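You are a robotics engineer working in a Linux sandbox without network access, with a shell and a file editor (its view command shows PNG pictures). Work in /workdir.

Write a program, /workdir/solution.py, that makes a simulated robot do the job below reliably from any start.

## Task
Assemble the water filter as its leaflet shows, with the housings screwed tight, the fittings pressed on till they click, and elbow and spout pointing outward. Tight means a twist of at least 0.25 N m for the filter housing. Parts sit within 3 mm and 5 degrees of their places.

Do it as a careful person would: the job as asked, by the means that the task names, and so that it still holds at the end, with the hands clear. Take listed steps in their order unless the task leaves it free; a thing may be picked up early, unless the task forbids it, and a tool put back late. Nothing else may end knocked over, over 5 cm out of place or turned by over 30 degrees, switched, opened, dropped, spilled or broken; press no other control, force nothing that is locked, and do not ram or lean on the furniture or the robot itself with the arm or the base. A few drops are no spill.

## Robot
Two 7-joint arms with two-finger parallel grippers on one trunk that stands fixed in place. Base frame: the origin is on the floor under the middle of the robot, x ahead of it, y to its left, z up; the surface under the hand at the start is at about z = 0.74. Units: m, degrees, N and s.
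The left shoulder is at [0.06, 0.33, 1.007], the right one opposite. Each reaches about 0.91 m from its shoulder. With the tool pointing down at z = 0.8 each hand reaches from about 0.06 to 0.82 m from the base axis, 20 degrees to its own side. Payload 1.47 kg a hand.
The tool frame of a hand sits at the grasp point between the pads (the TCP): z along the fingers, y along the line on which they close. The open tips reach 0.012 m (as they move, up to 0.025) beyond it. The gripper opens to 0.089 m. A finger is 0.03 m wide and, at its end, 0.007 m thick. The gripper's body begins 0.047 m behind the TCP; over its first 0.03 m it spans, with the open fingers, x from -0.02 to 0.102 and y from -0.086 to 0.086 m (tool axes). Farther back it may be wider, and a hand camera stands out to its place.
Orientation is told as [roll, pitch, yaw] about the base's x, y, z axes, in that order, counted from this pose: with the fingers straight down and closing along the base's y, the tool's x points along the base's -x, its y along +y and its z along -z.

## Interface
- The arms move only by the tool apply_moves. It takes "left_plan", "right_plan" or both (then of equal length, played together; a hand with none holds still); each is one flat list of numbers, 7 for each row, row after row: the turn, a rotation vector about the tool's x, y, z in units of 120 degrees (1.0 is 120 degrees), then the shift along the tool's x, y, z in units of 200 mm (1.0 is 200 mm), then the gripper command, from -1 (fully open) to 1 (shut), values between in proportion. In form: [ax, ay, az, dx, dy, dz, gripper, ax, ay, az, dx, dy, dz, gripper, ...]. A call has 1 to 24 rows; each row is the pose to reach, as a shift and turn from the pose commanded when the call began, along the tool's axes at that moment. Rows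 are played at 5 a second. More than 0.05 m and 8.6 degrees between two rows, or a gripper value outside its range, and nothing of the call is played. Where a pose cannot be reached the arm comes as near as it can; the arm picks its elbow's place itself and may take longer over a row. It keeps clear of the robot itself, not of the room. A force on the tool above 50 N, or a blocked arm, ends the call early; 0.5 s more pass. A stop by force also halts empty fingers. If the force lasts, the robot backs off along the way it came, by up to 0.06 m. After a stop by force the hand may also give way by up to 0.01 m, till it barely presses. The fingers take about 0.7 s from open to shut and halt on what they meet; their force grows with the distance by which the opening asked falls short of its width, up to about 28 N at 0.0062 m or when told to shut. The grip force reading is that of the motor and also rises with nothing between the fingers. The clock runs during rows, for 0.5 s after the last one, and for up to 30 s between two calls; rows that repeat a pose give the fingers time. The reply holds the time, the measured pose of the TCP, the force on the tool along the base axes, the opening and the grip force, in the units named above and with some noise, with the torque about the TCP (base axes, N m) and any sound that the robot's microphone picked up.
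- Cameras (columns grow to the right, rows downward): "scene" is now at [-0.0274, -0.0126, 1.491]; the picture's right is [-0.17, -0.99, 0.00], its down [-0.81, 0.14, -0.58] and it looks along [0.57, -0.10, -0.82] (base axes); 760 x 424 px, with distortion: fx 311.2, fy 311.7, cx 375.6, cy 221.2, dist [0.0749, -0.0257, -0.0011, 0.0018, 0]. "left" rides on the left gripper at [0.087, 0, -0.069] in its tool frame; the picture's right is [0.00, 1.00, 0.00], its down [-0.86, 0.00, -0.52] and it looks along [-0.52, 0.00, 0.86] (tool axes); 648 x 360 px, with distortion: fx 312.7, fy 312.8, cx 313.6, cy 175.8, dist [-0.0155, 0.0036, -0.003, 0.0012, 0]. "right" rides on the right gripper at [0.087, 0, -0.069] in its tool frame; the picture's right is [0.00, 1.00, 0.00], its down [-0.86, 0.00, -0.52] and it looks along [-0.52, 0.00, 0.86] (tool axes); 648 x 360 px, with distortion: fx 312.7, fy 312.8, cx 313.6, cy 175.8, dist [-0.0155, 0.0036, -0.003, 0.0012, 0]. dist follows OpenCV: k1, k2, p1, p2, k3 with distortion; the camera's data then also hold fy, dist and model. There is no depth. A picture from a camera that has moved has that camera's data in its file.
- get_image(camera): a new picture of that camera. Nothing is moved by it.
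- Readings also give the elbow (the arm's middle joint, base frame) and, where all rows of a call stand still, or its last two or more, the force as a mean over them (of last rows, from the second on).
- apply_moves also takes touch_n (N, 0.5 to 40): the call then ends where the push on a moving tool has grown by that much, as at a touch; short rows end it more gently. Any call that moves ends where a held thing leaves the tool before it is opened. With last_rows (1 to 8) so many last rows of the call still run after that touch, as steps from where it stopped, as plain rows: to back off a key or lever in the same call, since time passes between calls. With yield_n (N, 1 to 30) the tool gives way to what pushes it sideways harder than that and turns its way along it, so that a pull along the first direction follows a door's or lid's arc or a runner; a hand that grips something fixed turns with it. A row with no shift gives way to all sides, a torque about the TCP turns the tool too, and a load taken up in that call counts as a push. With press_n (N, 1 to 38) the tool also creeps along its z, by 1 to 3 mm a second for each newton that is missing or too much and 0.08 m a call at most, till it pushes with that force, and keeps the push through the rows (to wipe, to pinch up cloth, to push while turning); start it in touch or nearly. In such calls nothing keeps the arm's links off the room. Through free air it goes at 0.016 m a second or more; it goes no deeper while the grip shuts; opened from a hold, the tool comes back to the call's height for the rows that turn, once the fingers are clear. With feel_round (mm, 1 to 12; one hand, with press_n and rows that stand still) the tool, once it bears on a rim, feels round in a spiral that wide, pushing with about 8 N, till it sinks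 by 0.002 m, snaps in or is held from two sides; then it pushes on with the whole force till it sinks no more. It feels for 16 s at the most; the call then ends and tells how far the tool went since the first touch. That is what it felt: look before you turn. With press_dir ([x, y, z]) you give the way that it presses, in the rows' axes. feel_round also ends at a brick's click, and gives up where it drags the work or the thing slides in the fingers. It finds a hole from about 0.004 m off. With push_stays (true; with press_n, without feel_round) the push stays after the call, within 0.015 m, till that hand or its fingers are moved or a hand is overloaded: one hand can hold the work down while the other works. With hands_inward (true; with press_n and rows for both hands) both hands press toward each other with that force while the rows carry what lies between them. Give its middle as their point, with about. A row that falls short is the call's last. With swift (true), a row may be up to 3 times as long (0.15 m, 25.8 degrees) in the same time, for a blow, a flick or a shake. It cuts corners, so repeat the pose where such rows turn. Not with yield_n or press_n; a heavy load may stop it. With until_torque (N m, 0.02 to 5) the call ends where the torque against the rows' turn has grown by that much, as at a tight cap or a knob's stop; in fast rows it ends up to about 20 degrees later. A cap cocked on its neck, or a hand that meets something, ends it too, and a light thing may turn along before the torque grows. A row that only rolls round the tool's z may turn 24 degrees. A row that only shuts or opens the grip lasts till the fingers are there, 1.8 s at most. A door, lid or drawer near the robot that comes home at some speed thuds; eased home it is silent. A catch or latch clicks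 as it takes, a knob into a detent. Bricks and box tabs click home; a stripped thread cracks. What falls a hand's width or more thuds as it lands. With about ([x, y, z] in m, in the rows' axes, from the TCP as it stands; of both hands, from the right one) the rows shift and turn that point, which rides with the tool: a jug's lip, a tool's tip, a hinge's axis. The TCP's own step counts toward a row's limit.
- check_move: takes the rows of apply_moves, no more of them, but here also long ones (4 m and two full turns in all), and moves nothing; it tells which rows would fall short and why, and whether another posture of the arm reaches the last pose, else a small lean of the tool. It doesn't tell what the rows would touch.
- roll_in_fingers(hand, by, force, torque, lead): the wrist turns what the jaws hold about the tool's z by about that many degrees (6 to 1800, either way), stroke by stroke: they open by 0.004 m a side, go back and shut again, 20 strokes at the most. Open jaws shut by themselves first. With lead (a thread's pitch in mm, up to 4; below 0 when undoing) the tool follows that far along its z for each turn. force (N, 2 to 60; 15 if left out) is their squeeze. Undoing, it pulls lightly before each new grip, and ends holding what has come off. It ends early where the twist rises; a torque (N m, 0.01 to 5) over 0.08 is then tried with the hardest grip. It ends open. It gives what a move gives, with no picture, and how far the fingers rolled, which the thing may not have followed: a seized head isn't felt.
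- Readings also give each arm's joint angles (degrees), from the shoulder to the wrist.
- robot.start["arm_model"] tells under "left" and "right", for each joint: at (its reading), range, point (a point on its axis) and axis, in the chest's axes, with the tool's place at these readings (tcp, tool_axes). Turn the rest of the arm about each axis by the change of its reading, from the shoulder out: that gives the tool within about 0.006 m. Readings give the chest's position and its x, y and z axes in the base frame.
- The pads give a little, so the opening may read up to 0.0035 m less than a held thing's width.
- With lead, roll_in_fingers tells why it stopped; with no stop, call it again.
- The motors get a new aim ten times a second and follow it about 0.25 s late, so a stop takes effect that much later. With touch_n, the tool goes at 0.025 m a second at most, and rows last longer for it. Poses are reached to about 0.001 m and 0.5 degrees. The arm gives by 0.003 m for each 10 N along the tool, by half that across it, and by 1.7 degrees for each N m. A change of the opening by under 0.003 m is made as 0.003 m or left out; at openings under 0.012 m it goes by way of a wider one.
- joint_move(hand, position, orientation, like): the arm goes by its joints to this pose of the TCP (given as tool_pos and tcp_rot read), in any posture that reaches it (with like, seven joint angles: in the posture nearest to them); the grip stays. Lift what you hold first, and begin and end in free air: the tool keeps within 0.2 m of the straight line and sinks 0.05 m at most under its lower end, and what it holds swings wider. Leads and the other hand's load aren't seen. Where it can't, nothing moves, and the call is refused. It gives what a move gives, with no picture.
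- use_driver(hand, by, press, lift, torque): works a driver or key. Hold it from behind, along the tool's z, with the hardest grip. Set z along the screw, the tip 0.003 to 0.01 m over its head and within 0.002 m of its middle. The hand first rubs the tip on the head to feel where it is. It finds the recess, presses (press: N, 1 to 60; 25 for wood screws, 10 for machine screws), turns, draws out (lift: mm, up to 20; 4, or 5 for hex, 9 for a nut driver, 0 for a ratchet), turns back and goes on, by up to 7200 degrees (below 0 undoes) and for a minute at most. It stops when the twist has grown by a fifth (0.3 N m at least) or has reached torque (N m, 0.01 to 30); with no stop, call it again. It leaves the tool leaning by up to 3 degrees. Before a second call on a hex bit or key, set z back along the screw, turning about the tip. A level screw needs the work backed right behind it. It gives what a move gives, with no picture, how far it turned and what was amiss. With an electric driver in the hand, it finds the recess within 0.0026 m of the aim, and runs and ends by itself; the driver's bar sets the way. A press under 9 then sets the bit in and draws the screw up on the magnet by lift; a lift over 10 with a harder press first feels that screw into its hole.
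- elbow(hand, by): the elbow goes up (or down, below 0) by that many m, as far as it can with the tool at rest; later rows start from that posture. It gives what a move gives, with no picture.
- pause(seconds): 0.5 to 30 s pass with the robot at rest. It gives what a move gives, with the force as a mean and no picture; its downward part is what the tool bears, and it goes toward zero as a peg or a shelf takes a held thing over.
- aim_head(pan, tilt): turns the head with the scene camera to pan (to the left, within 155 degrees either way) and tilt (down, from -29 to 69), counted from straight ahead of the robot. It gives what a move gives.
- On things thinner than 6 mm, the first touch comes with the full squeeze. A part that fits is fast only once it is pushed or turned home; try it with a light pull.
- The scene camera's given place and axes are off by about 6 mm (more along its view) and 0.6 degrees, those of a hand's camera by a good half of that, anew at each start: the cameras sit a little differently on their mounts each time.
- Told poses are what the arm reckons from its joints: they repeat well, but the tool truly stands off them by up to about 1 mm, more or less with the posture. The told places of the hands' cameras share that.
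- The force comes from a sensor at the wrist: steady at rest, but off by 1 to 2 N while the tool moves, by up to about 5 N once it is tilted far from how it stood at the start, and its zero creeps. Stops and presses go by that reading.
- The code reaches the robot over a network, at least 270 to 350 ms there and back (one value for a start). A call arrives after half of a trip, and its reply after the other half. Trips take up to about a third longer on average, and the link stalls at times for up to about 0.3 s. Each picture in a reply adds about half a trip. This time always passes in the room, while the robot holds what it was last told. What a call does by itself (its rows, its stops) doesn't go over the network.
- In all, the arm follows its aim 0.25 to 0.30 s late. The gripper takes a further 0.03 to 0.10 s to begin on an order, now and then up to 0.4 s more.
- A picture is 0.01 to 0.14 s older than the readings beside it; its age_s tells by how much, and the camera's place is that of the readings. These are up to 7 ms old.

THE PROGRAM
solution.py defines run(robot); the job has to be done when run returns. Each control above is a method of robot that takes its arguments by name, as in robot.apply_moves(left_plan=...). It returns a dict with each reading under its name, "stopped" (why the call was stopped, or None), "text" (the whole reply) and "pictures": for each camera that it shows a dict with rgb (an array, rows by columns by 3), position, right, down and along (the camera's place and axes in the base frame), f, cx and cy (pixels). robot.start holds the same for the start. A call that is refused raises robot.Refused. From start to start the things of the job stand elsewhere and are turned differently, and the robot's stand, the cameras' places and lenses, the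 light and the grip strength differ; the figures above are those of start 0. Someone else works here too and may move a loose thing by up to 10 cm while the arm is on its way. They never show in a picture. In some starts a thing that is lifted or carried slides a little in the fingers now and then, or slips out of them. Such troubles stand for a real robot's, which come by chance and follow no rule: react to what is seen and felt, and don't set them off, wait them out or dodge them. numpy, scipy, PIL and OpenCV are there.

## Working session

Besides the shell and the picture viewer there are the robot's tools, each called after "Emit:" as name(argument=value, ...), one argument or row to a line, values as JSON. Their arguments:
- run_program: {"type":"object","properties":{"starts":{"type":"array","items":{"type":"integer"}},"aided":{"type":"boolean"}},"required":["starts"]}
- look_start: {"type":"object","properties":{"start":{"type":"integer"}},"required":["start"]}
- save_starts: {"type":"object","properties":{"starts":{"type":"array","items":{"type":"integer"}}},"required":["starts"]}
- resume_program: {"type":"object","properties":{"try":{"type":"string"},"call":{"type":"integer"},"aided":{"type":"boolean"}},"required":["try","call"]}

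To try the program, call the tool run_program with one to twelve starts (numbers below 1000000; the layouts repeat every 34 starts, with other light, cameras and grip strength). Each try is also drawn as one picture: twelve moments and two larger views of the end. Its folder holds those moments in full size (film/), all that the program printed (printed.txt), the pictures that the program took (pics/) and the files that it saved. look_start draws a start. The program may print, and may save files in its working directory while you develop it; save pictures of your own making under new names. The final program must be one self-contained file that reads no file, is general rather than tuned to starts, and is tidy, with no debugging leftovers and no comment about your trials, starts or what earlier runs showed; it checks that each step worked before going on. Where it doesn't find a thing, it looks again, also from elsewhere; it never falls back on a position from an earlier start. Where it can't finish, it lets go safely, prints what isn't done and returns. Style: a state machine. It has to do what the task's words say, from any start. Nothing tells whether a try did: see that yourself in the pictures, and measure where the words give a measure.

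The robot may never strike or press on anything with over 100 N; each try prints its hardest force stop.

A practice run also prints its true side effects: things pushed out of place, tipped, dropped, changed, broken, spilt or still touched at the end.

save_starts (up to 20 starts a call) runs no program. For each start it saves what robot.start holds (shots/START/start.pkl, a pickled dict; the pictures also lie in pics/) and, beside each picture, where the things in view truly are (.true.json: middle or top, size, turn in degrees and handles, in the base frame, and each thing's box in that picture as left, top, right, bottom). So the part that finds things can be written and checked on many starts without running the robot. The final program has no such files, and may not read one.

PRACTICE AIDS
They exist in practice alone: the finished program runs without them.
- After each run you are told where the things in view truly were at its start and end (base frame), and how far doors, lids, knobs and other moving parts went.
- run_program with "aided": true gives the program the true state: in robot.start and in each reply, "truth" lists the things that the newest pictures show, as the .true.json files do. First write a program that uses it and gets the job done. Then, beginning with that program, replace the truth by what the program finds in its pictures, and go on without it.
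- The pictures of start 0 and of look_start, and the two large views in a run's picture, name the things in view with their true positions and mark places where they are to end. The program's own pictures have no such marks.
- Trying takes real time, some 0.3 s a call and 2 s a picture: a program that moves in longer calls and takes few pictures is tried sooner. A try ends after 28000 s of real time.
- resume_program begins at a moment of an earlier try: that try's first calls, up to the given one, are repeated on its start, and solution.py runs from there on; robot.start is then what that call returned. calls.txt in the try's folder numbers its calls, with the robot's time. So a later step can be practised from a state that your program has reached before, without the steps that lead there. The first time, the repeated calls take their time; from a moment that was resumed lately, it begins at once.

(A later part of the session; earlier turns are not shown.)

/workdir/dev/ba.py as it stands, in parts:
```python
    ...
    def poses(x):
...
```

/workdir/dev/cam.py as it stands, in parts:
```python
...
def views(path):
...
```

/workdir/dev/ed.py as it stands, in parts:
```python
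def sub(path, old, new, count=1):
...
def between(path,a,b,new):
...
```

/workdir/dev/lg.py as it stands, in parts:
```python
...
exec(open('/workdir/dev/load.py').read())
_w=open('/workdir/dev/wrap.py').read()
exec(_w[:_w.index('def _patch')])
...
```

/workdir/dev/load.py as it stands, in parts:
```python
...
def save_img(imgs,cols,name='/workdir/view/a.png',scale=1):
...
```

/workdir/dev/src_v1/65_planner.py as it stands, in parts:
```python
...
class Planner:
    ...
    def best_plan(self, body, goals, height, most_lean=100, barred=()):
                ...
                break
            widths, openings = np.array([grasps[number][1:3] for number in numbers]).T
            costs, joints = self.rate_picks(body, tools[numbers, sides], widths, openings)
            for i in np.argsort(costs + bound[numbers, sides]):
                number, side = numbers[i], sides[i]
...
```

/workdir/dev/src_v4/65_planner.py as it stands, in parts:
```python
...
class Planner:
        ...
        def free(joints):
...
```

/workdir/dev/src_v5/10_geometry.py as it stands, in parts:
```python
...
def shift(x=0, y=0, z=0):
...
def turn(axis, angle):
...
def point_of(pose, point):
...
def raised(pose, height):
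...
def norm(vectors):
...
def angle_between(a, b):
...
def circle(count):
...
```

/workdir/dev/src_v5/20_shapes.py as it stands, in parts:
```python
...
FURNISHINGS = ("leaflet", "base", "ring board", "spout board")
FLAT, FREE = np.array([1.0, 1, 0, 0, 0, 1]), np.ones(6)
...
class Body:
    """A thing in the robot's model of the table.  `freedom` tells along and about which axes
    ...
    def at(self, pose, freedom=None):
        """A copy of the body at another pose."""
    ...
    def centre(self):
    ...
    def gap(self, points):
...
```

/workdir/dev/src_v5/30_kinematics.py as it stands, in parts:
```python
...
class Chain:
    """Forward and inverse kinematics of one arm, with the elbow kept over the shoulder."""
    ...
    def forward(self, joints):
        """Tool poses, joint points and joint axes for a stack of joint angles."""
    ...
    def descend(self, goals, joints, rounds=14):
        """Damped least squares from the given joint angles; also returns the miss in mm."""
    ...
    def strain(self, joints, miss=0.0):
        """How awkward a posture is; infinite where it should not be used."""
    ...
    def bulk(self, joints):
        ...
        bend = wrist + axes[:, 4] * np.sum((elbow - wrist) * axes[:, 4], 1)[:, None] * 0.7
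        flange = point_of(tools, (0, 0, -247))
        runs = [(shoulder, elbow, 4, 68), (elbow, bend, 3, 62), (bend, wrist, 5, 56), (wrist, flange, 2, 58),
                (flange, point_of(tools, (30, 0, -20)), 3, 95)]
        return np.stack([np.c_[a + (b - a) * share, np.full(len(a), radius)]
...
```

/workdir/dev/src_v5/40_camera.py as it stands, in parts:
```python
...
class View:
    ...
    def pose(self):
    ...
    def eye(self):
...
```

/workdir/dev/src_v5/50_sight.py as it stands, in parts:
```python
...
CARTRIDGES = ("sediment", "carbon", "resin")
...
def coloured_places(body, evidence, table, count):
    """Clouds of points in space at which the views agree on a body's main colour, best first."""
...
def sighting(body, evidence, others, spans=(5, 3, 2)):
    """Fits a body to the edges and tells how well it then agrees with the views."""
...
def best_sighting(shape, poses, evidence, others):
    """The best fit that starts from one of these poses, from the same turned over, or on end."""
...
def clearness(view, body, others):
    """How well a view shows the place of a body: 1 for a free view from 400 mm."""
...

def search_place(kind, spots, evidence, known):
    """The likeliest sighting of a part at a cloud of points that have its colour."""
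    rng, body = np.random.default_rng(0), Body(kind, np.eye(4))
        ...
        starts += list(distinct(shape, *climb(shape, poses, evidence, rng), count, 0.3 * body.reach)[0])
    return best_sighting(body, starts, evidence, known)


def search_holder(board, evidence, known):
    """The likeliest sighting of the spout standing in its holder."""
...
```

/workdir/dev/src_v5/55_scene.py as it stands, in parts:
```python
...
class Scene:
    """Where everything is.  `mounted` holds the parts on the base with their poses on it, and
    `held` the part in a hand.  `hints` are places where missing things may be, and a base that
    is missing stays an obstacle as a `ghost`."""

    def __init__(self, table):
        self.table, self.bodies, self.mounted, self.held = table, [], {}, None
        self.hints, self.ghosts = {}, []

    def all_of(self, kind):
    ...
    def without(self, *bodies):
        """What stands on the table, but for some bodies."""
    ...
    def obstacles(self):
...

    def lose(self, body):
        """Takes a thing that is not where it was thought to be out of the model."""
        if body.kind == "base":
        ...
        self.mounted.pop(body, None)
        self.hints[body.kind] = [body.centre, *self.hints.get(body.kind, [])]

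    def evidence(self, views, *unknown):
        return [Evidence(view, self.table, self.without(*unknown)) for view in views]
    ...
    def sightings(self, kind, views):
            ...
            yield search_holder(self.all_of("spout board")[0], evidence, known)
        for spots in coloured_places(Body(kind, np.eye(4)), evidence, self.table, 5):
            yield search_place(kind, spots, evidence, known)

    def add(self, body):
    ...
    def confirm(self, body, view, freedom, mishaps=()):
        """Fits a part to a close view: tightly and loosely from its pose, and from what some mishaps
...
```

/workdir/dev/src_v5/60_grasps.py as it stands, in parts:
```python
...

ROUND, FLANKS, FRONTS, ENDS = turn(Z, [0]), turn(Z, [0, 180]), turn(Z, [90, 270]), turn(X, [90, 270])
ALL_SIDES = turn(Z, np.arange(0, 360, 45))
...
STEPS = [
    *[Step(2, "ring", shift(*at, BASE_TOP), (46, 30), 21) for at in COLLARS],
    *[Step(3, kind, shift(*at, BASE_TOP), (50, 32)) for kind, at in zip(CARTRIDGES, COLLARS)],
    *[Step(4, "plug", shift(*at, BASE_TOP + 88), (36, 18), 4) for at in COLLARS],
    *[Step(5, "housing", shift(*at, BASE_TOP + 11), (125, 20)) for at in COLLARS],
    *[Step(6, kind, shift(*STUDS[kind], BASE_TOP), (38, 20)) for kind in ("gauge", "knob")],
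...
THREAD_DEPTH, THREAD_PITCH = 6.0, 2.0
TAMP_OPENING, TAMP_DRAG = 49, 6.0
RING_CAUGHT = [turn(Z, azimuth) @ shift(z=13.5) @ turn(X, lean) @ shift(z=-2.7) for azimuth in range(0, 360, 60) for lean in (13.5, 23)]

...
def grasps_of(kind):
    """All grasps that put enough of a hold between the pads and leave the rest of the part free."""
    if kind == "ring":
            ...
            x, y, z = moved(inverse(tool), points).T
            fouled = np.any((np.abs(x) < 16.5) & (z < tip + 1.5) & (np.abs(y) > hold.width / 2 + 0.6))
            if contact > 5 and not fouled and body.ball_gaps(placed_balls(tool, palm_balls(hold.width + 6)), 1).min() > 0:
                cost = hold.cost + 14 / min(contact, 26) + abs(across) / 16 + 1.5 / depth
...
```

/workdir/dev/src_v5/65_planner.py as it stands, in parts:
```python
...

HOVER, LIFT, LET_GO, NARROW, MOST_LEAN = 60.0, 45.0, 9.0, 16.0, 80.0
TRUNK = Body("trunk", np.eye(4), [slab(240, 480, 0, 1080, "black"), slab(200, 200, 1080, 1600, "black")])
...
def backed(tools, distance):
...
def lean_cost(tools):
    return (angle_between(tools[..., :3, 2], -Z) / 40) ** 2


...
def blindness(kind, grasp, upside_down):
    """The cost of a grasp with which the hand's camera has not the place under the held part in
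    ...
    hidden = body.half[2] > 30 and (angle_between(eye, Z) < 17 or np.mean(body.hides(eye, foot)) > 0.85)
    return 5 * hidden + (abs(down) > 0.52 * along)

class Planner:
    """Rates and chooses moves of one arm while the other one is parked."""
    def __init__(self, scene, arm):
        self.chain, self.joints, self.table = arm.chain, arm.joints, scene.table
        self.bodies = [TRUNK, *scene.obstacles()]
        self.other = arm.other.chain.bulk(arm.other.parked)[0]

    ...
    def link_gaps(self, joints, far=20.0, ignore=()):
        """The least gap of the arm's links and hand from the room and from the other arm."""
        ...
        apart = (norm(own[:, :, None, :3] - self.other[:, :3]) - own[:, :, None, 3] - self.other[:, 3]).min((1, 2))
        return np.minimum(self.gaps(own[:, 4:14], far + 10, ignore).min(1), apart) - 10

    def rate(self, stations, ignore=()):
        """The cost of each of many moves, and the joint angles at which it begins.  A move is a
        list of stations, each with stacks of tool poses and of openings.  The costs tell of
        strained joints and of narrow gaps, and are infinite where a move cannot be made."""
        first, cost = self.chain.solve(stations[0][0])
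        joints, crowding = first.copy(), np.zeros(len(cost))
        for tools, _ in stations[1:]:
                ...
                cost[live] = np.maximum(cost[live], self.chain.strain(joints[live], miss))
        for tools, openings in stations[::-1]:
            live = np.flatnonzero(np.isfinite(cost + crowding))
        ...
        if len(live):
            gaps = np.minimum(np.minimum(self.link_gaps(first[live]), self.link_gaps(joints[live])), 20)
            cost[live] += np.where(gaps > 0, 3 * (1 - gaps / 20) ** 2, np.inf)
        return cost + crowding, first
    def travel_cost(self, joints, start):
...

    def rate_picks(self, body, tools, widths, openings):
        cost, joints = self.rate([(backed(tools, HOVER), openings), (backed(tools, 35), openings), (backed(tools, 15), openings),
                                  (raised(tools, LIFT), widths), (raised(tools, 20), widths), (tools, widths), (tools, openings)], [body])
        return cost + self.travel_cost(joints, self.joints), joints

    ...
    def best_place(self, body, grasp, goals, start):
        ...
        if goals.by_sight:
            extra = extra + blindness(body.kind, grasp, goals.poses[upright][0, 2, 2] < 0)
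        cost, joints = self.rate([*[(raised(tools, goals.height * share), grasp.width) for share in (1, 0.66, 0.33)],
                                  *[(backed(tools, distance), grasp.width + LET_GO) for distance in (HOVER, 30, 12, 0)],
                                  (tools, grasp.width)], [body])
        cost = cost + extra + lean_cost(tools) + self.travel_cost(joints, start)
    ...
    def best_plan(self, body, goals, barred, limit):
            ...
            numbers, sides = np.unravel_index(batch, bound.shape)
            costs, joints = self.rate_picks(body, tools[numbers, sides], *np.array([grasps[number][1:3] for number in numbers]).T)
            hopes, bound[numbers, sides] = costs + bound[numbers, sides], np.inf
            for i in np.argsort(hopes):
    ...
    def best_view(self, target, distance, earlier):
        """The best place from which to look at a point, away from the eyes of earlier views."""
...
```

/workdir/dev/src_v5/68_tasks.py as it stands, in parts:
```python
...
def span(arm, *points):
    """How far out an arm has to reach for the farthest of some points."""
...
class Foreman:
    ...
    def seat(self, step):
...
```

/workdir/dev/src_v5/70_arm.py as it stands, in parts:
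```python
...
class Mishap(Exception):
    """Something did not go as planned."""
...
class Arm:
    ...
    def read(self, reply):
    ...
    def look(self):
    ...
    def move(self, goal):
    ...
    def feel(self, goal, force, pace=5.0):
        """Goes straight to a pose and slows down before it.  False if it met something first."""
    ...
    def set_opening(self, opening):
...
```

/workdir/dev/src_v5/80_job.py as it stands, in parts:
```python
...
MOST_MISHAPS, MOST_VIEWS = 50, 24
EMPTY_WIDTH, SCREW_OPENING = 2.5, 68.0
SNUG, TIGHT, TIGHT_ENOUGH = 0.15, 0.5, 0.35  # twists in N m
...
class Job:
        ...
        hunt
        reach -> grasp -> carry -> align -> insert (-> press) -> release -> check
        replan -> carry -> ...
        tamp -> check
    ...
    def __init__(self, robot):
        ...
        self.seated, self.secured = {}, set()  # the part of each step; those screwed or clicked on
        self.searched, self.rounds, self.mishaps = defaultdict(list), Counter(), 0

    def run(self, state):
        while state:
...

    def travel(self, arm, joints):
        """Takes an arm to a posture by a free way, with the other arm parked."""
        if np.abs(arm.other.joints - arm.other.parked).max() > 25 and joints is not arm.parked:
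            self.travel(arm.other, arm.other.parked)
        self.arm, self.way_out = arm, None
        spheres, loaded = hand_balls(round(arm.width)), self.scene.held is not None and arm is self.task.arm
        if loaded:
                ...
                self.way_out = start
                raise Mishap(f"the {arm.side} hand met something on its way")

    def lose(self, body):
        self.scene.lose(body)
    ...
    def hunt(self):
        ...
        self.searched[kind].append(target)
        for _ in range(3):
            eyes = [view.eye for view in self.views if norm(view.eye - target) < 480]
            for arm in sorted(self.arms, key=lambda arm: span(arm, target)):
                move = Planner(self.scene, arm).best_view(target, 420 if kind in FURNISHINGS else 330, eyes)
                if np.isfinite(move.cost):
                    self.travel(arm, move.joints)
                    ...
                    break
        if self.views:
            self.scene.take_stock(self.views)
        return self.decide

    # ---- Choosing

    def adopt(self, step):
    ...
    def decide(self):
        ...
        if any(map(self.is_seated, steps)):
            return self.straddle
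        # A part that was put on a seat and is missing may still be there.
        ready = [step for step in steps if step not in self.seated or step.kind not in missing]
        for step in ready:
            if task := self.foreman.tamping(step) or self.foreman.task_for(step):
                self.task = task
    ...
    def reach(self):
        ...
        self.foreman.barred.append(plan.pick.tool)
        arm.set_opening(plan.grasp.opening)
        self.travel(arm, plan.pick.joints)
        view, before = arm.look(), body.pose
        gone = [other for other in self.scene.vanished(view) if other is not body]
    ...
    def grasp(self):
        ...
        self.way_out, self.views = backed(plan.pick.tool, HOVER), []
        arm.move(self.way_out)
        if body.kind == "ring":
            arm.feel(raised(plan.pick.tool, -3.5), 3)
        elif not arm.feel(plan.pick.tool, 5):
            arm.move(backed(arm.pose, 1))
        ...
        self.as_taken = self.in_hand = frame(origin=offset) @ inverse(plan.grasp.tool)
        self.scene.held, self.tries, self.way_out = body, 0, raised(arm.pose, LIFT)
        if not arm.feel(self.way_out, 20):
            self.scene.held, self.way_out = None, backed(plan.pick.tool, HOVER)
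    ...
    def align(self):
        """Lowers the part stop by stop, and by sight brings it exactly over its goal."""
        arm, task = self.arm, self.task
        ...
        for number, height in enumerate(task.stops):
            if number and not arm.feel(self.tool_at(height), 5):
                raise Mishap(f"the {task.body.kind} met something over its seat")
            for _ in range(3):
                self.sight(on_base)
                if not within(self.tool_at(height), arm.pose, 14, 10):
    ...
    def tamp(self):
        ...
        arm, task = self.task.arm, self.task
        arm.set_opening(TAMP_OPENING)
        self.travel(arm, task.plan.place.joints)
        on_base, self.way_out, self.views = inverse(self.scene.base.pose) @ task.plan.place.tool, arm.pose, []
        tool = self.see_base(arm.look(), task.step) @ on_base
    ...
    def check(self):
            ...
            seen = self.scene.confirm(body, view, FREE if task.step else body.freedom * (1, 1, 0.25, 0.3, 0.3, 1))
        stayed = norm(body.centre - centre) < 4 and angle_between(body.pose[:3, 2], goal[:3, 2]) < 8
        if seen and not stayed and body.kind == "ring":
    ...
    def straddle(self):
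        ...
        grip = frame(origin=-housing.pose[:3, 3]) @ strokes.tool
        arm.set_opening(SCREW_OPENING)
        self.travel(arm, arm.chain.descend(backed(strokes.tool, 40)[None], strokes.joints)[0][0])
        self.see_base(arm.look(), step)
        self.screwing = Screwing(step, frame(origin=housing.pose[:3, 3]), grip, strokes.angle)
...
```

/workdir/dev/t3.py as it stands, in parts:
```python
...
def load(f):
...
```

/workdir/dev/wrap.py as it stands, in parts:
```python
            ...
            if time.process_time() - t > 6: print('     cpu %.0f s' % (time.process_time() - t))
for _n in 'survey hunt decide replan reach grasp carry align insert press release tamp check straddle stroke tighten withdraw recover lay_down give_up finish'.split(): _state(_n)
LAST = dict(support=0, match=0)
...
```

```bash
cd /workdir && cat > /tmp/e.py <<'EOF'
exec(open('/workdir/dev/ed.py').read())
# wrist motor
sub('src/30_kinematics.py','''        flange = point_of(tools, (0, 0, -247))
        runs = [(shoulder, elbow, 4, 68), (elbow, bend, 3, 62), (bend, wrist, 5, 56), (wrist, flange, 2, 58),
                (flange, point_of(tools, (30, 0, -20)), 3, 95)]''','''        motor, flange = wrist - 42 * axes[:, 5], point_of(tools, (0, 0, -247))
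        runs = [(shoulder, elbow, 4, 68), (elbow, bend, 3, 62), (bend, wrist, 5, 56), (motor - 110 * axes[:, 4], motor, 2, 50),
                (wrist, flange, 2, 58), (flange, point_of(tools, (30, 0, -20)), 3, 95)]''')
sub('src/65_planner.py','own[:, 4:14]','own[:, 4:-3]')
between('src/65_planner.py','        joints, crowding = first.copy()','        for tools, openings in stations[::-1]','''        postures, crowding = [first], np.zeros(len(cost))
        for tools, _ in stations[1:]:
            live, joints = np.flatnonzero(np.isfinite(cost)), postures[-1].copy()
            if len(live):
                joints[live], miss = self.chain.descend(tools[live], joints[live], 5)
                cost[live] = np.maximum(cost[live], self.chain.strain(joints[live], miss))
                postures.append(joints)
''')
sub('src/65_planner.py','''            gaps = np.minimum(np.minimum(self.link_gaps(first[live]), self.link_gaps(joints[live])), 20)
''','''            gaps = np.min([np.minimum(self.link_gaps(joints[live]), 20) for joints in postures[:2] + postures[2:][-1:]], 0)
''')
sub('src/65_planner.py','''        list of stations, each with stacks of tool poses and of openings.  The costs tell of
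        strained joints and of narrow gaps, and are infinite where a move cannot be made."""''','''        list of stations, each with stacks of tool poses and of openings; the first two and the
        last are its farthest.  The costs tell of strained joints and of narrow gaps, and are
        infinite where a move cannot be made."""''')
between('src/65_planner.py','    def rate_picks(','        return cost + self.travel_cost(joints, self.joints), joints','''    def rate_picks(self, body, tools, widths, openings, lift=LIFT):
        cost, joints = self.rate([(backed(tools, HOVER), openings), (raised(tools, lift), widths), (raised(tools, lift / 2), widths),
                                  (backed(tools, 35), openings), (backed(tools, 15), openings), (tools, widths), (tools, openings)], [body])
''')
sub('src/65_planner.py','''        cost, joints = self.rate([*[(raised(tools, goals.height * share), grasp.width) for share in (1, 0.66, 0.33)],
                                  *[(backed(tools, distance), grasp.width + LET_GO) for distance in (HOVER, 30, 12, 0)],
                                  (tools, grasp.width)], [body])''','''        lowering = [(raised(tools, goals.height * share), grasp.width) for share in (1, 0.66, 0.33, 0)]
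        leaving = [(backed(tools, distance), grasp.width + LET_GO) for distance in (HOVER, 30, 12, 0)]
        cost, joints = self.rate([station for pair in zip(lowering, leaving) for station in pair], [body])''')
sub('src/65_planner.py','''        self.bodies = [TRUNK, *scene.obstacles()]
''','''        self.bodies, self.mounted = [TRUNK, *scene.obstacles()], scene.mounted
''')
sub('src/65_planner.py','''    def rate_picks(''','''    def lift_for(self, body):
        """How far a part has to rise to be clear of the seated parts that stand in it."""
        inside = [other for other in self.mounted if body.gap(other.centre[None])[0] < 0]
        return max([LIFT, *(other.centre[2] + other.half[2] + 12 - body.bottom for other in inside)])

    def rate_picks(''')
sub('src/65_planner.py','''            costs, joints = self.rate_picks(body, tools[numbers, sides], *np.array([grasps[number][1:3] for number in numbers]).T)
''','''            widths, openings = np.array([grasps[number][1:3] for number in numbers]).T
            costs, joints = self.rate_picks(body, tools[numbers, sides], widths, openings, self.lift_for(body))
''')
sub('src/65_planner.py','return 5 * hidden + (abs(down) > 0.52 * along)','return 5 * hidden + 3 * (abs(down) > 0.52 * along)')
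sub('src/65_planner.py','HOVER, LIFT, LET_GO, NARROW, MOST_LEAN = 60.0, 45.0, 9.0, 16.0, 80.0','LIFT, LET_GO, NARROW, MOST_LEAN = 45.0, 9.0, 16.0, 80.0')
sub('src/65_planner.py','''    return (angle_between(tools[..., :3, 2], -Z) / 40) ** 2
''','''    return (angle_between(tools[..., :3, 2], -Z) / 40) ** 2
''')
sub('src/65_planner.py','''            extra = extra + blindness(body.kind, grasp, goals.poses[upright][0, 2, 2] < 0)
''','''            extra = extra + blindness(body.kind, grasp, goals.poses[upright][0, 2, 2] < 0) + 2 * (tools[:, 2, 2] > -0.4)
''')
# hover clear of the part
sub('src/60_grasps.py','''ROUND, FLANKS, FRONTS, ENDS =''','''HOVER = 60.0  # how far the hand stands back before and after a grasp
ROUND, FLANKS, FRONTS, ENDS =''')
sub('src/60_grasps.py','''            fouled = np.any((np.abs(x) < 16.5) & (z < tip + 1.5) & (np.abs(y) > hold.width / 2 + 0.6))
''','''            fouled = np.any((np.abs(x) < 16.5) & ((z < tip + 1.5) & (np.abs(y) > hold.width / 2 + 0.6) | (z < 30 - HOVER)))
''')
sub('src/60_grasps.py','''    """All grasps that put enough of a hold between the pads and leave the rest of the part free."""''','''    """All grasps that put enough of a hold between the pads, leave the rest of the part free, and
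    let the fingers be drawn clear of it."""''')
sub('src/60_grasps.py','''TAMP_OPENING, TAMP_DRAG = 49, 6.0
''','''END_FOR_END = shift(z=124) @ turn(X, 180)  # turns a housing over
TAMP_OPENING, TAMP_DRAG = 49, 6.0
''')
# job
sub('src/80_job.py','''    def travel(self, arm, joints):
        """Takes an arm to a posture by a free way, with the other arm parked."""
        if np.abs(arm.other.joints - arm.other.parked).max() > 25 and joints is not arm.parked:
            self.travel(arm.other, arm.other.parked)
        self.arm, self.way_out = arm, None
''','''    def travel(self, arm, joints, opening=None):
        """Takes an arm to a posture by a free way, with the other arm parked.  The fingers close to
        a new opening before they leave, or open to it when they are there."""
        if np.abs(arm.other.joints - arm.other.parked).max() > 25 and joints is not arm.parked:
            self.travel(arm.other, arm.other.parked)
        self.arm, self.way_out, opening = arm, None, opening or arm.opening
        arm.set_opening(min(opening, arm.opening))
''')
sub('src/80_job.py','''                raise Mishap(f"the {arm.side} hand met something on its way")
''','''                raise Mishap(f"the {arm.side} hand met something on its way")
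        arm.set_opening(opening)
''')
sub('src/80_job.py','''        arm.set_opening(plan.grasp.opening)
        self.travel(arm, plan.pick.joints)
''','''        self.travel(arm, plan.pick.joints, plan.grasp.opening)
''')
sub('src/80_job.py','''        arm.set_opening(TAMP_OPENING)
        self.travel(arm, task.plan.place.joints)
''','''        self.travel(arm, task.plan.place.joints, TAMP_OPENING)
''')
sub('src/80_job.py','''        arm.set_opening(SCREW_OPENING)
        self.travel(arm, arm.chain.descend(backed(strokes.tool, 40)[None], strokes.joints)[0][0])
''','''        self.travel(arm, arm.chain.descend(backed(strokes.tool, 40)[None], strokes.joints)[0][0], SCREW_OPENING)
''')
sub('src/80_job.py','''        self.scene.held, self.tries, self.way_out = body, 0, raised(arm.pose, LIFT)
''','''        self.way_out = raised(arm.pose, Planner(self.scene, arm).lift_for(body))
        self.scene.held, self.tries = body, 0
''')
sub('src/80_job.py','''            if number and not arm.feel(self.tool_at(height), 5):
                raise''','''            if number and not arm.feel(self.tool_at(height), 5):
                if task.body.kind == "housing" and self.height() > PLUG_TIP:
                    self.as_taken = self.in_hand = self.in_hand @ END_FOR_END
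                raise''')
sub('src/80_job.py','''        """Lowers the part stop by stop, and by sight brings it exactly over its goal."""''','''        """Lowers the part stop by stop, and by sight brings it exactly over its goal.  A housing
        that bears on the tip of the plug has its closed end down."""''')
sub('src/80_job.py','EMPTY_WIDTH, SCREW_OPENING = 2.5, 68.0','EMPTY_WIDTH, SCREW_OPENING, PLUG_TIP = 2.5, 68.0, 102.0')
sub('src/80_job.py','''        arm.move(self.way_out)
        return self.check

    def tamp''','''        arm.move(self.way_out)
        return self.decide if task.step and task.body.kind == "housing" else self.check

    def tamp''')
sub('src/80_job.py','''        stayed = norm(body.centre - centre) < 4 and''','''        stayed = norm(body.centre - centre) < (4 if task.step else 10) and''')
# inspection
sub('src/80_job.py','''    # ---- Choosing
''','''    def exposed(self):
        """The steps whose parts stand on the base with nothing yet to hold them."""
        topmost = {tuple(step.seat[:2, 3]): step for step in filter(self.is_seated, STEPS)}
        return [step for step in topmost.values() if step.kind in (*CARTRIDGES, "plug")]

    def inspect(self):
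        """Makes sure that the cartridges and plugs are still in place before they are covered."""
        view, steps = None, self.exposed()
        for step in steps[1:] + steps[:1]:
            body = self.seated[step]
            if view is None or clearness(view, body, self.scene.without(body)) < 1.1:
                view = self.view_of(body.centre, 280, []) or view
                if view is None:
                    break
                self.see_base(view, step)
            if not self.scene.confirm(body.at(body.pose), view, FREE / 2, itself=body):
                self.lose(body)
                raise Mishap(f"the {body.kind} has left its seat")
        return self.decide

    # ---- Choosing
''')
EOF
python /tmp/e.py && cat > /tmp/a.py <<'EOF'
exec(open('/workdir/dev/lg.py').read())
s=pickle.load(open('/workdir/shots/0/start.pkl','rb'))
for side in('left','right'):
    c=Chain(s,side); print(np.round(c.forward(np.array([[0,10,0,110,0,70,0.]]))[2][0],2).tolist())
EOF
python /tmp/a.py
```

```text
[[0.0, 0.0, -1.0], [-0.0, 1.0, 0.0], [-0.17, -0.0, -0.98], [-0.0, 1.0, -0.0], [-0.87, -0.0, 0.5], [-0.0, 1.0, -0.0], [0.17, 0.0, 0.98]]
[[0.0, 0.0, 1.0], [-0.0, 1.0, 0.0], [0.17, 0.0, 0.98], [-0.0, 1.0, -0.0], [0.87, 0.0, -0.5], [-0.0, 1.0, 0.0], [-0.17, -0.0, -0.98]]
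```

```bash
cd /workdir && cat > /tmp/a.py <<'EOF'
exec(open('/workdir/dev/lg.py').read())
ims=[]
for n in (0,3,7,12):
    s=pickle.load(open('/workdir/shots/%d/start.pkl'%n,'rb')); p=s['pictures']['scene']; im=np.ascontiguousarray(p['rgb']).copy()
    R=np.array([p['right'],p['down'],p['along']]); K=np.array([[p['f'],0,p['cx']],[0,p.get('fy',p['f']),p['cy']],[0,0,1]])
    def pr(P):
        Q=(P-1000*np.array(p['position']))@R.T
        return cv2.projectPoints(Q.reshape(-1,1,3),np.zeros(3),np.zeros(3),K,np.array(p['dist']))[0][:,0],Q[:,2]
    for side in('left','right'):
        c=Chain(s,side); j=np.array(s[side+'_joint angles'])[None]; T,P,A=c.forward(j)
        for sg,col in((-1,(255,0,0)),(1,(0,255,0)),(0,(0,0,255))):
            u,z=pr(P[0,5][None]+sg*80*A[0,5]); cv2.circle(im,tuple(int(x) for x in u[0]),4,col,-1)
    ims.append(im)
save_img(ims,2)
EOF
python /tmp/a.py
```

```text
(no output)
```

View /workdir/view/a.png

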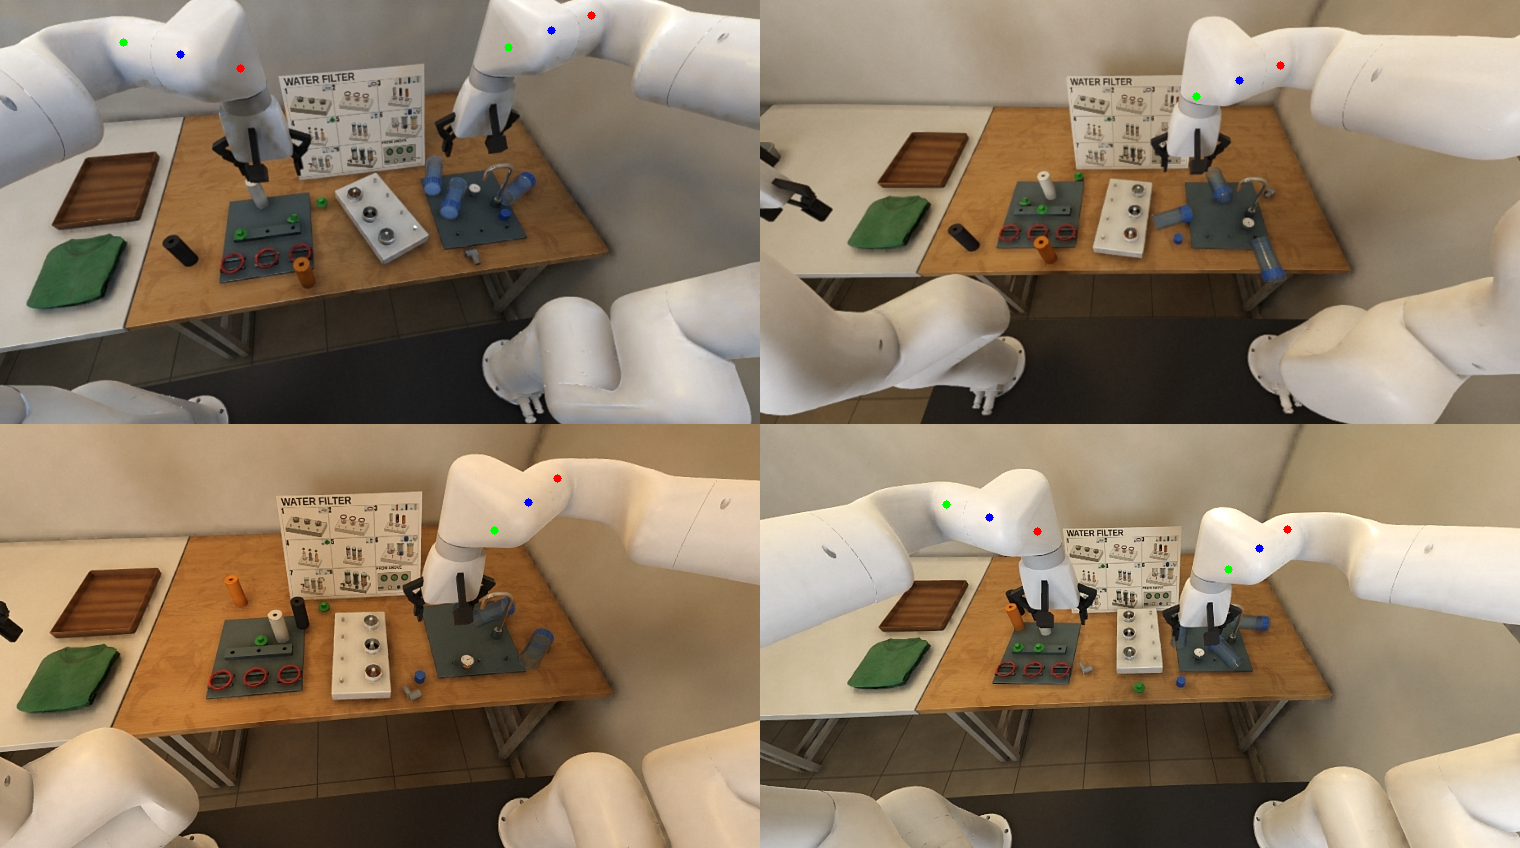

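```bash
cd /workdir && cat > /tmp/e.py <<'EOF'
exec(open('/workdir/dev/ed.py').read())
sub('src/30_kinematics.py','wrist - 42 * axes[:, 5], point_of','wrist + 42 * np.sign(self.shoulder[1]) * axes[:, 5], point_of')
between('src/80_job.py','    def inspect(self):','    # ---- Choosing','''    def inspect(self):
        """Makes sure that the cartridges and plugs are still in place before they are covered."""
        view, steps = None, self.exposed()
        for step in steps[1:] + steps[:1]:
            body = self.seated[step]
            if view is None or clearness(view, body, self.scene.without(body)) < 1.1:
                view = self.view_of(body.centre, 280, [])
                if view is None:
                    continue
                self.see_base(view, step)
            if not self.scene.confirm(body, view, FREE / 2):
                self.lose(body)
                raise Mishap(f"the {body.kind} has left its seat")
        return self.decide

''')
between('src/80_job.py','''        for _ in range(3):
            eyes = [view.eye''','''        if self.views:
            self.scene.take_stock''','''        for _ in range(3):
            eyes = [view.eye for view in self.views if norm(view.eye - target) < 480]
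            if view := self.view_of(target, 420 if kind in FURNISHINGS else 330, eyes):
                self.views = [*self.views[1 - MOST_VIEWS:], view]
''')
sub('src/80_job.py','''    def lose(self, body):
''','''    def view_of(self, target, distance, earlier):
        """A view of a point from another side than some earlier ones, or None if no hand gets there."""
        for arm in sorted(self.arms, key=lambda arm: span(arm, target)):
            move = Planner(self.scene, arm).best_view(target, distance, earlier)
            if np.isfinite(move.cost):
                self.travel(arm, move.joints)
                return arm.look()
        return None

    def lose(self, body):
''')
sub('src/80_job.py','''            return self.straddle
''','''            return self.straddle
        if steps and steps[0].stage > 3 and self.inspected != (progress := (steps[0].stage, len(self.secured), self.mishaps)):
            self.inspected = progress
            return self.inspect
''')
sub('src/80_job.py','''        self.searched, self.rounds, self.mishaps = defaultdict(list), Counter(), 0
''','''        self.searched, self.rounds, self.mishaps = defaultdict(list), Counter(), 0
        self.inspected = None  # how things stood at the last inspection
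''')
sub('src/80_job.py','''        hunt
        reach''','''        hunt
        inspect
        reach''')
sub('src/80_job.py','''        reach -> grasp -> carry -> align -> insert (-> press) -> release -> check
''','''        reach -> grasp -> carry -> align -> insert (-> press) -> release (-> check)
''')
# last pose first
sub('src/55_scene.py','''        self.hints, self.ghosts = {}, []
''','''        self.hints, self.ghosts, self.last_seen = {}, [], {}
''')
sub('src/55_scene.py','''    `held` the part in a hand.  `hints` are places where missing things may be, and a base that
    is missing stays an obstacle as a `ghost`."""''','''    `held` the part in a hand.  `hints` are places where missing things may be, `last_seen` their
    former poses, and a base that is missing stays an obstacle as a `ghost`."""''')
sub('src/55_scene.py','''        self.hints[body.kind] = [body.centre, *self.hints.get(body.kind, [])]
''','''        self.hints[body.kind] = [body.centre, *self.hints.get(body.kind, [])]
        self.last_seen[body.kind] = body.pose
''')
sub('src/55_scene.py','''        for spots in coloured_places(Body(kind, np.eye(4)), evidence, self.table, 5):
            yield search_place(kind, spots, evidence, known)
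''','''        for spots in coloured_places(Body(kind, np.eye(4)), evidence, self.table, 5):
            yield search_place(kind, spots, evidence, known, self.last_seen.get(kind))
''')
sub('src/50_sight.py','''def search_place(kind, spots, evidence, known):
    """The likeliest sighting of a part at a cloud of points that have its colour."""''','''def search_place(kind, spots, evidence, known, former):
    """The likeliest sighting of a part at a cloud of points that have its colour.  In doubt, a
    part that was there before has stayed in its former pose."""''')
sub('src/50_sight.py','''    return best_sighting(body, starts, evidence, known)


def search_holder''','''    found = best_sighting(body, starts, evidence, known)
    if former is not None and norm(point_of(former, body.middle) - found.body.centre) < 15:
        stayed = sighting(body.at(former), evidence, known)
        return stayed if stayed.merit > 0.75 * found.merit else found
    return found


def search_holder''')
sub('dev/wrap.py','survey hunt decide','survey hunt inspect decide')
EOF
python /tmp/e.py && grep -n "search_place" dev/*.py | head; cat dev/t3.py | head -80
```

```text
# offline feasibility on the surveyed layouts
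exec(open('/workdir/dev/load.py').read())
class FakeRobot:
    def __init__(s,start): s.start=start
def load(f):
    s=pickle.load(open(f,'rb'))['start']; d=pickle.load(open(f[:-4]+'_found.pkl','rb'))
    sc=Scene(d['table']); sc.bodies=[Body(k,p,freedom=fr) for k,p,fr in d['bodies']]
    if sc.missing():
        R=pickle.load(open(f[:-4]+'_ref.pkl','rb'))['bodies'] if os.path.exists(f[:-4]+'_ref.pkl') else []
        for k,p,fr in R:
            b=Body(k,p,freedom=fr)
            if k in sc.missing() and all(norm(o.centre-b.centre)>25 for o in sc.all_of(k)): sc.bodies.append(b)
        for b in truth_bodies(s['truth']):
            if b.kind in sc.missing() and all(norm(o.centre-b.centre)>25 for o in sc.all_of(b.kind)):
                if b.kind=='elbow': b.pose=frame(origin=b.centre)@turn(Z,b.t['yaw']+180)@turn(X,90)@frame(origin=-b.middle)
                sc.bodies.append(b)
        if sc.missing(): print('still missing',sc.missing())
    arms=[Arm(FakeRobot(s),k) for k in ('left','right')]; arms[0].other,arms[1].other=arms[::-1]
    for a in arms: a.joints=a.parked
    return sc,arms
def diag(sc,arms,F,st):
    seat=F.seat(st); print('  DIAG',st.kind,'seat',seat[:3,3],[int(span(a,seat[:3,3])) for a in arms])
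    G=grasps_of(st.kind)
    for a in arms:
        P=Planner(sc,a); d={}
        for g in G[::2][::max(1,len(G)//300)]:
            m=P.best_place(Body(st.kind,np.eye(4)),g,F.seat_goals(st),a.joints)
            if np.isfinite(m.cost): k=(int(g.width),int(round(180-tilt(m.tool)))); d[k]=min(d.get(k,99),float(round(m.cost,1)))
        print('     place',a.side,d)
    for b in sc.loose():
      if b.kind==st.kind:
        print('    body',b.centre,'tilt %.0f'%tilt(b.pose),'covered',F.is_covered(b),[int(span(a,b.centre)) for a in arms],'near',[(o.kind,int(o.gap(b.centre))) for o in sc.bodies if o is not b and o.gap(b.centre)<70])
        sp=np.eye(4)[None] if b.kind in SIDED else turn(Z,np.degrees(np.arctan2(b.pose[2,1],b.pose[2,0]))+np.arange(0,360,30))
        GG=G[::max(1,len(G)//400)|1]; T=(b.pose@sp)[None]@np.array([g.tool for g in GG])[:,None]; I=np.argwhere((T[...,2,2]<-0.4)&(np.abs(T[...,2,1])<0.55))
        for a in arms:
            c,j=Planner(sc,a).rate_picks(b,T[I[:,0],I[:,1]],np.array([GG[i].width for i in I[:,0]]),np.array([GG[i].opening for i in I[:,0]])); d={}
            for (i,_),cc in zip(I,c):
                if np.isfinite(cc): k=(int(GG[i].width),int(round(180-tilt(GG[i].tool)))); d[k]=min(d.get(k,99),float(round(cc,1)))
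            print('      pick',a.side,d)
def dry(sc,arms):
    F=Foreman(sc,arms); out=[]; todo=list(STEPS)
    def go(a,q,load=None):
        if np.abs(a.other.joints-a.other.parked).max()>25 and q is not a.parked: go(a.other,a.other.parked)
        sp=hand_balls(40) if load is None else np.vstack([hand_balls(40),load])
        for room in (35,20,8,1):
            r=Planner(sc,a).route(q,sp,room,load is not None)
            if r is not None: break
        if r is None: out.append('NOROUTE'); pickle.dump((sc.table,[(b.kind,b.pose) for b in sc.without()],a.side,a.joints,q,sp,load is not None),open('/tmp/noroute%d.pkl'%np.random.randint(1000),'wb'))
        elif room<35: out.append('room%d'%room)
        elif len(r)>1: out.append('+'*(len(r)-1))
        if r is not None and os.environ.get('NARROW'): out.append('['+''.join('N' if n else 'w' for _,n in Planner(sc,a).stretches(q,sp,load is not None))+']')
        a.joints=q
    while todo:
        t=time.time()
        opn=sorted([s for s in todo if s.stage==todo[0].stage],key=lambda s:(s.kind!='spout',min(span(a,F.seat(s)[:3,3]) for a in arms)),reverse=True)
        st,k=next(((s,k) for f in (F.task_for,F.making_room) for s in opn if (k:=f(s))),(opn[0],None))
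        if not k:
            if os.environ.get('DIAG'): diag(sc,arms,F,st)
            out.append(st.kind[:4]+':XXX'); todo.remove(st); [sc.mount(b,st.seat) for b in [b for b in sc.loose() if b.kind==st.kind][:1]]; continue
        p=k.plan; txt='%s%s:%s%.1f/%d/%d'%('' if k.step else '>>',k.body.kind[:4],k.arm.side[0],p.cost,180-tilt(p.pick.tool),180-tilt(p.place.tool))
        dt=time.time()-t
        go(k.arm,p.pick.joints); k.arm.joints=k.arm.chain.descend(raised(p.pick.tool,LIFT)[None],p.pick.joints)[0][0]
        sc.held=k.body; go(k.arm,p.place.joints,load_balls(k.body.kind,inverse(p.grasp.tool))); sc.held=None
        k.arm.joints=k.arm.chain.descend(backed(p.place.tool,HOVER)[None],p.place.joints)[0][0]
        k.body.pose=k.goal
        if k.step:
            sc.mount(k.body,st.seat); todo.remove(st)
            if st.kind=='housing':
                s=min((Planner(sc,a).best_strokes(k.body) for a in arms),key=lambda s:s.cost)
                txt+='[%.1f/%d/%d]'%(s.cost,180-tilt(s.tool),s.angle) if s.angle else '[XXX]'
        else: txt+='^%d'%tilt(k.goal)
        out.append(txt+('(%.0fs)'%dt if dt>4 else ''))
    return out
if __name__=='__main__' and sys.argv[0].endswith('t3.py'):
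  for f in surveys()[int(sys.argv[1])::2]:
    if len(sys.argv)>2 and str(sid(f)) not in sys.argv[2:]: continue
    sc,arms=load(f); t0=time.time()
    print(sid(f),' '.join(dry(sc,arms)),'%.0fs'%(time.time()-t0),flush=True)
```

```bash
cd /workdir && cp /tmp/t3.txt /tmp/t3_old.txt; wc -l /tmp/t3_old.txt; time timeout 570 dev/t3.sh; grep -c . /tmp/t3.txt; grep -E "XXX|NOROUTE|Error|Trace" /tmp/t3.txt | cut -c1-600
```

```text
10 /tmp/t3_old.txt
10
53 [w] + [ww] ring:l3.4/0/0 + [ww] + [ww] ring:l4.0/7/7 + [ww] + [ww] ring:l3.2/0/0 [wN] + [ww] carb:l1.2/15/14 + [NwwN] ++ [www] resi:l1.2/15/14 + [Nww] + [ww] sedi:l0.7/0/0 + [ww] + [ww] plug:l4.3/24/14 [w] [w] + [ww] plug:r3.5/0/0 [w] [w] + [ww] plug:l2.1/0/0 [w] [w] + [ww] >>hous:r8.8/12/74^0(8s) + [ww] [wN] + [wwN] hous:l1.3/14/14[2.5/0/180] [Nw] + [wwN] + [NwwN] hous:r7.5/20/74[1.3/0/180] hous:XXX ++ [wwwN] +++ [NwwwwN] knob:r2.1/0/0 + [Nww] + [wwN] gaug:r1.6/14/14 + [ww] ++ [www] >>elbo:r8.5/30/59^0(5s) ++ [www] + [ww] ++ [wwwN] elbo:l2.0/14/14 [w] [wN] [w] spou:r1.2/0/0 46s
real	9m30.007s
user	0m0.002s
sys	0m0.003s
```

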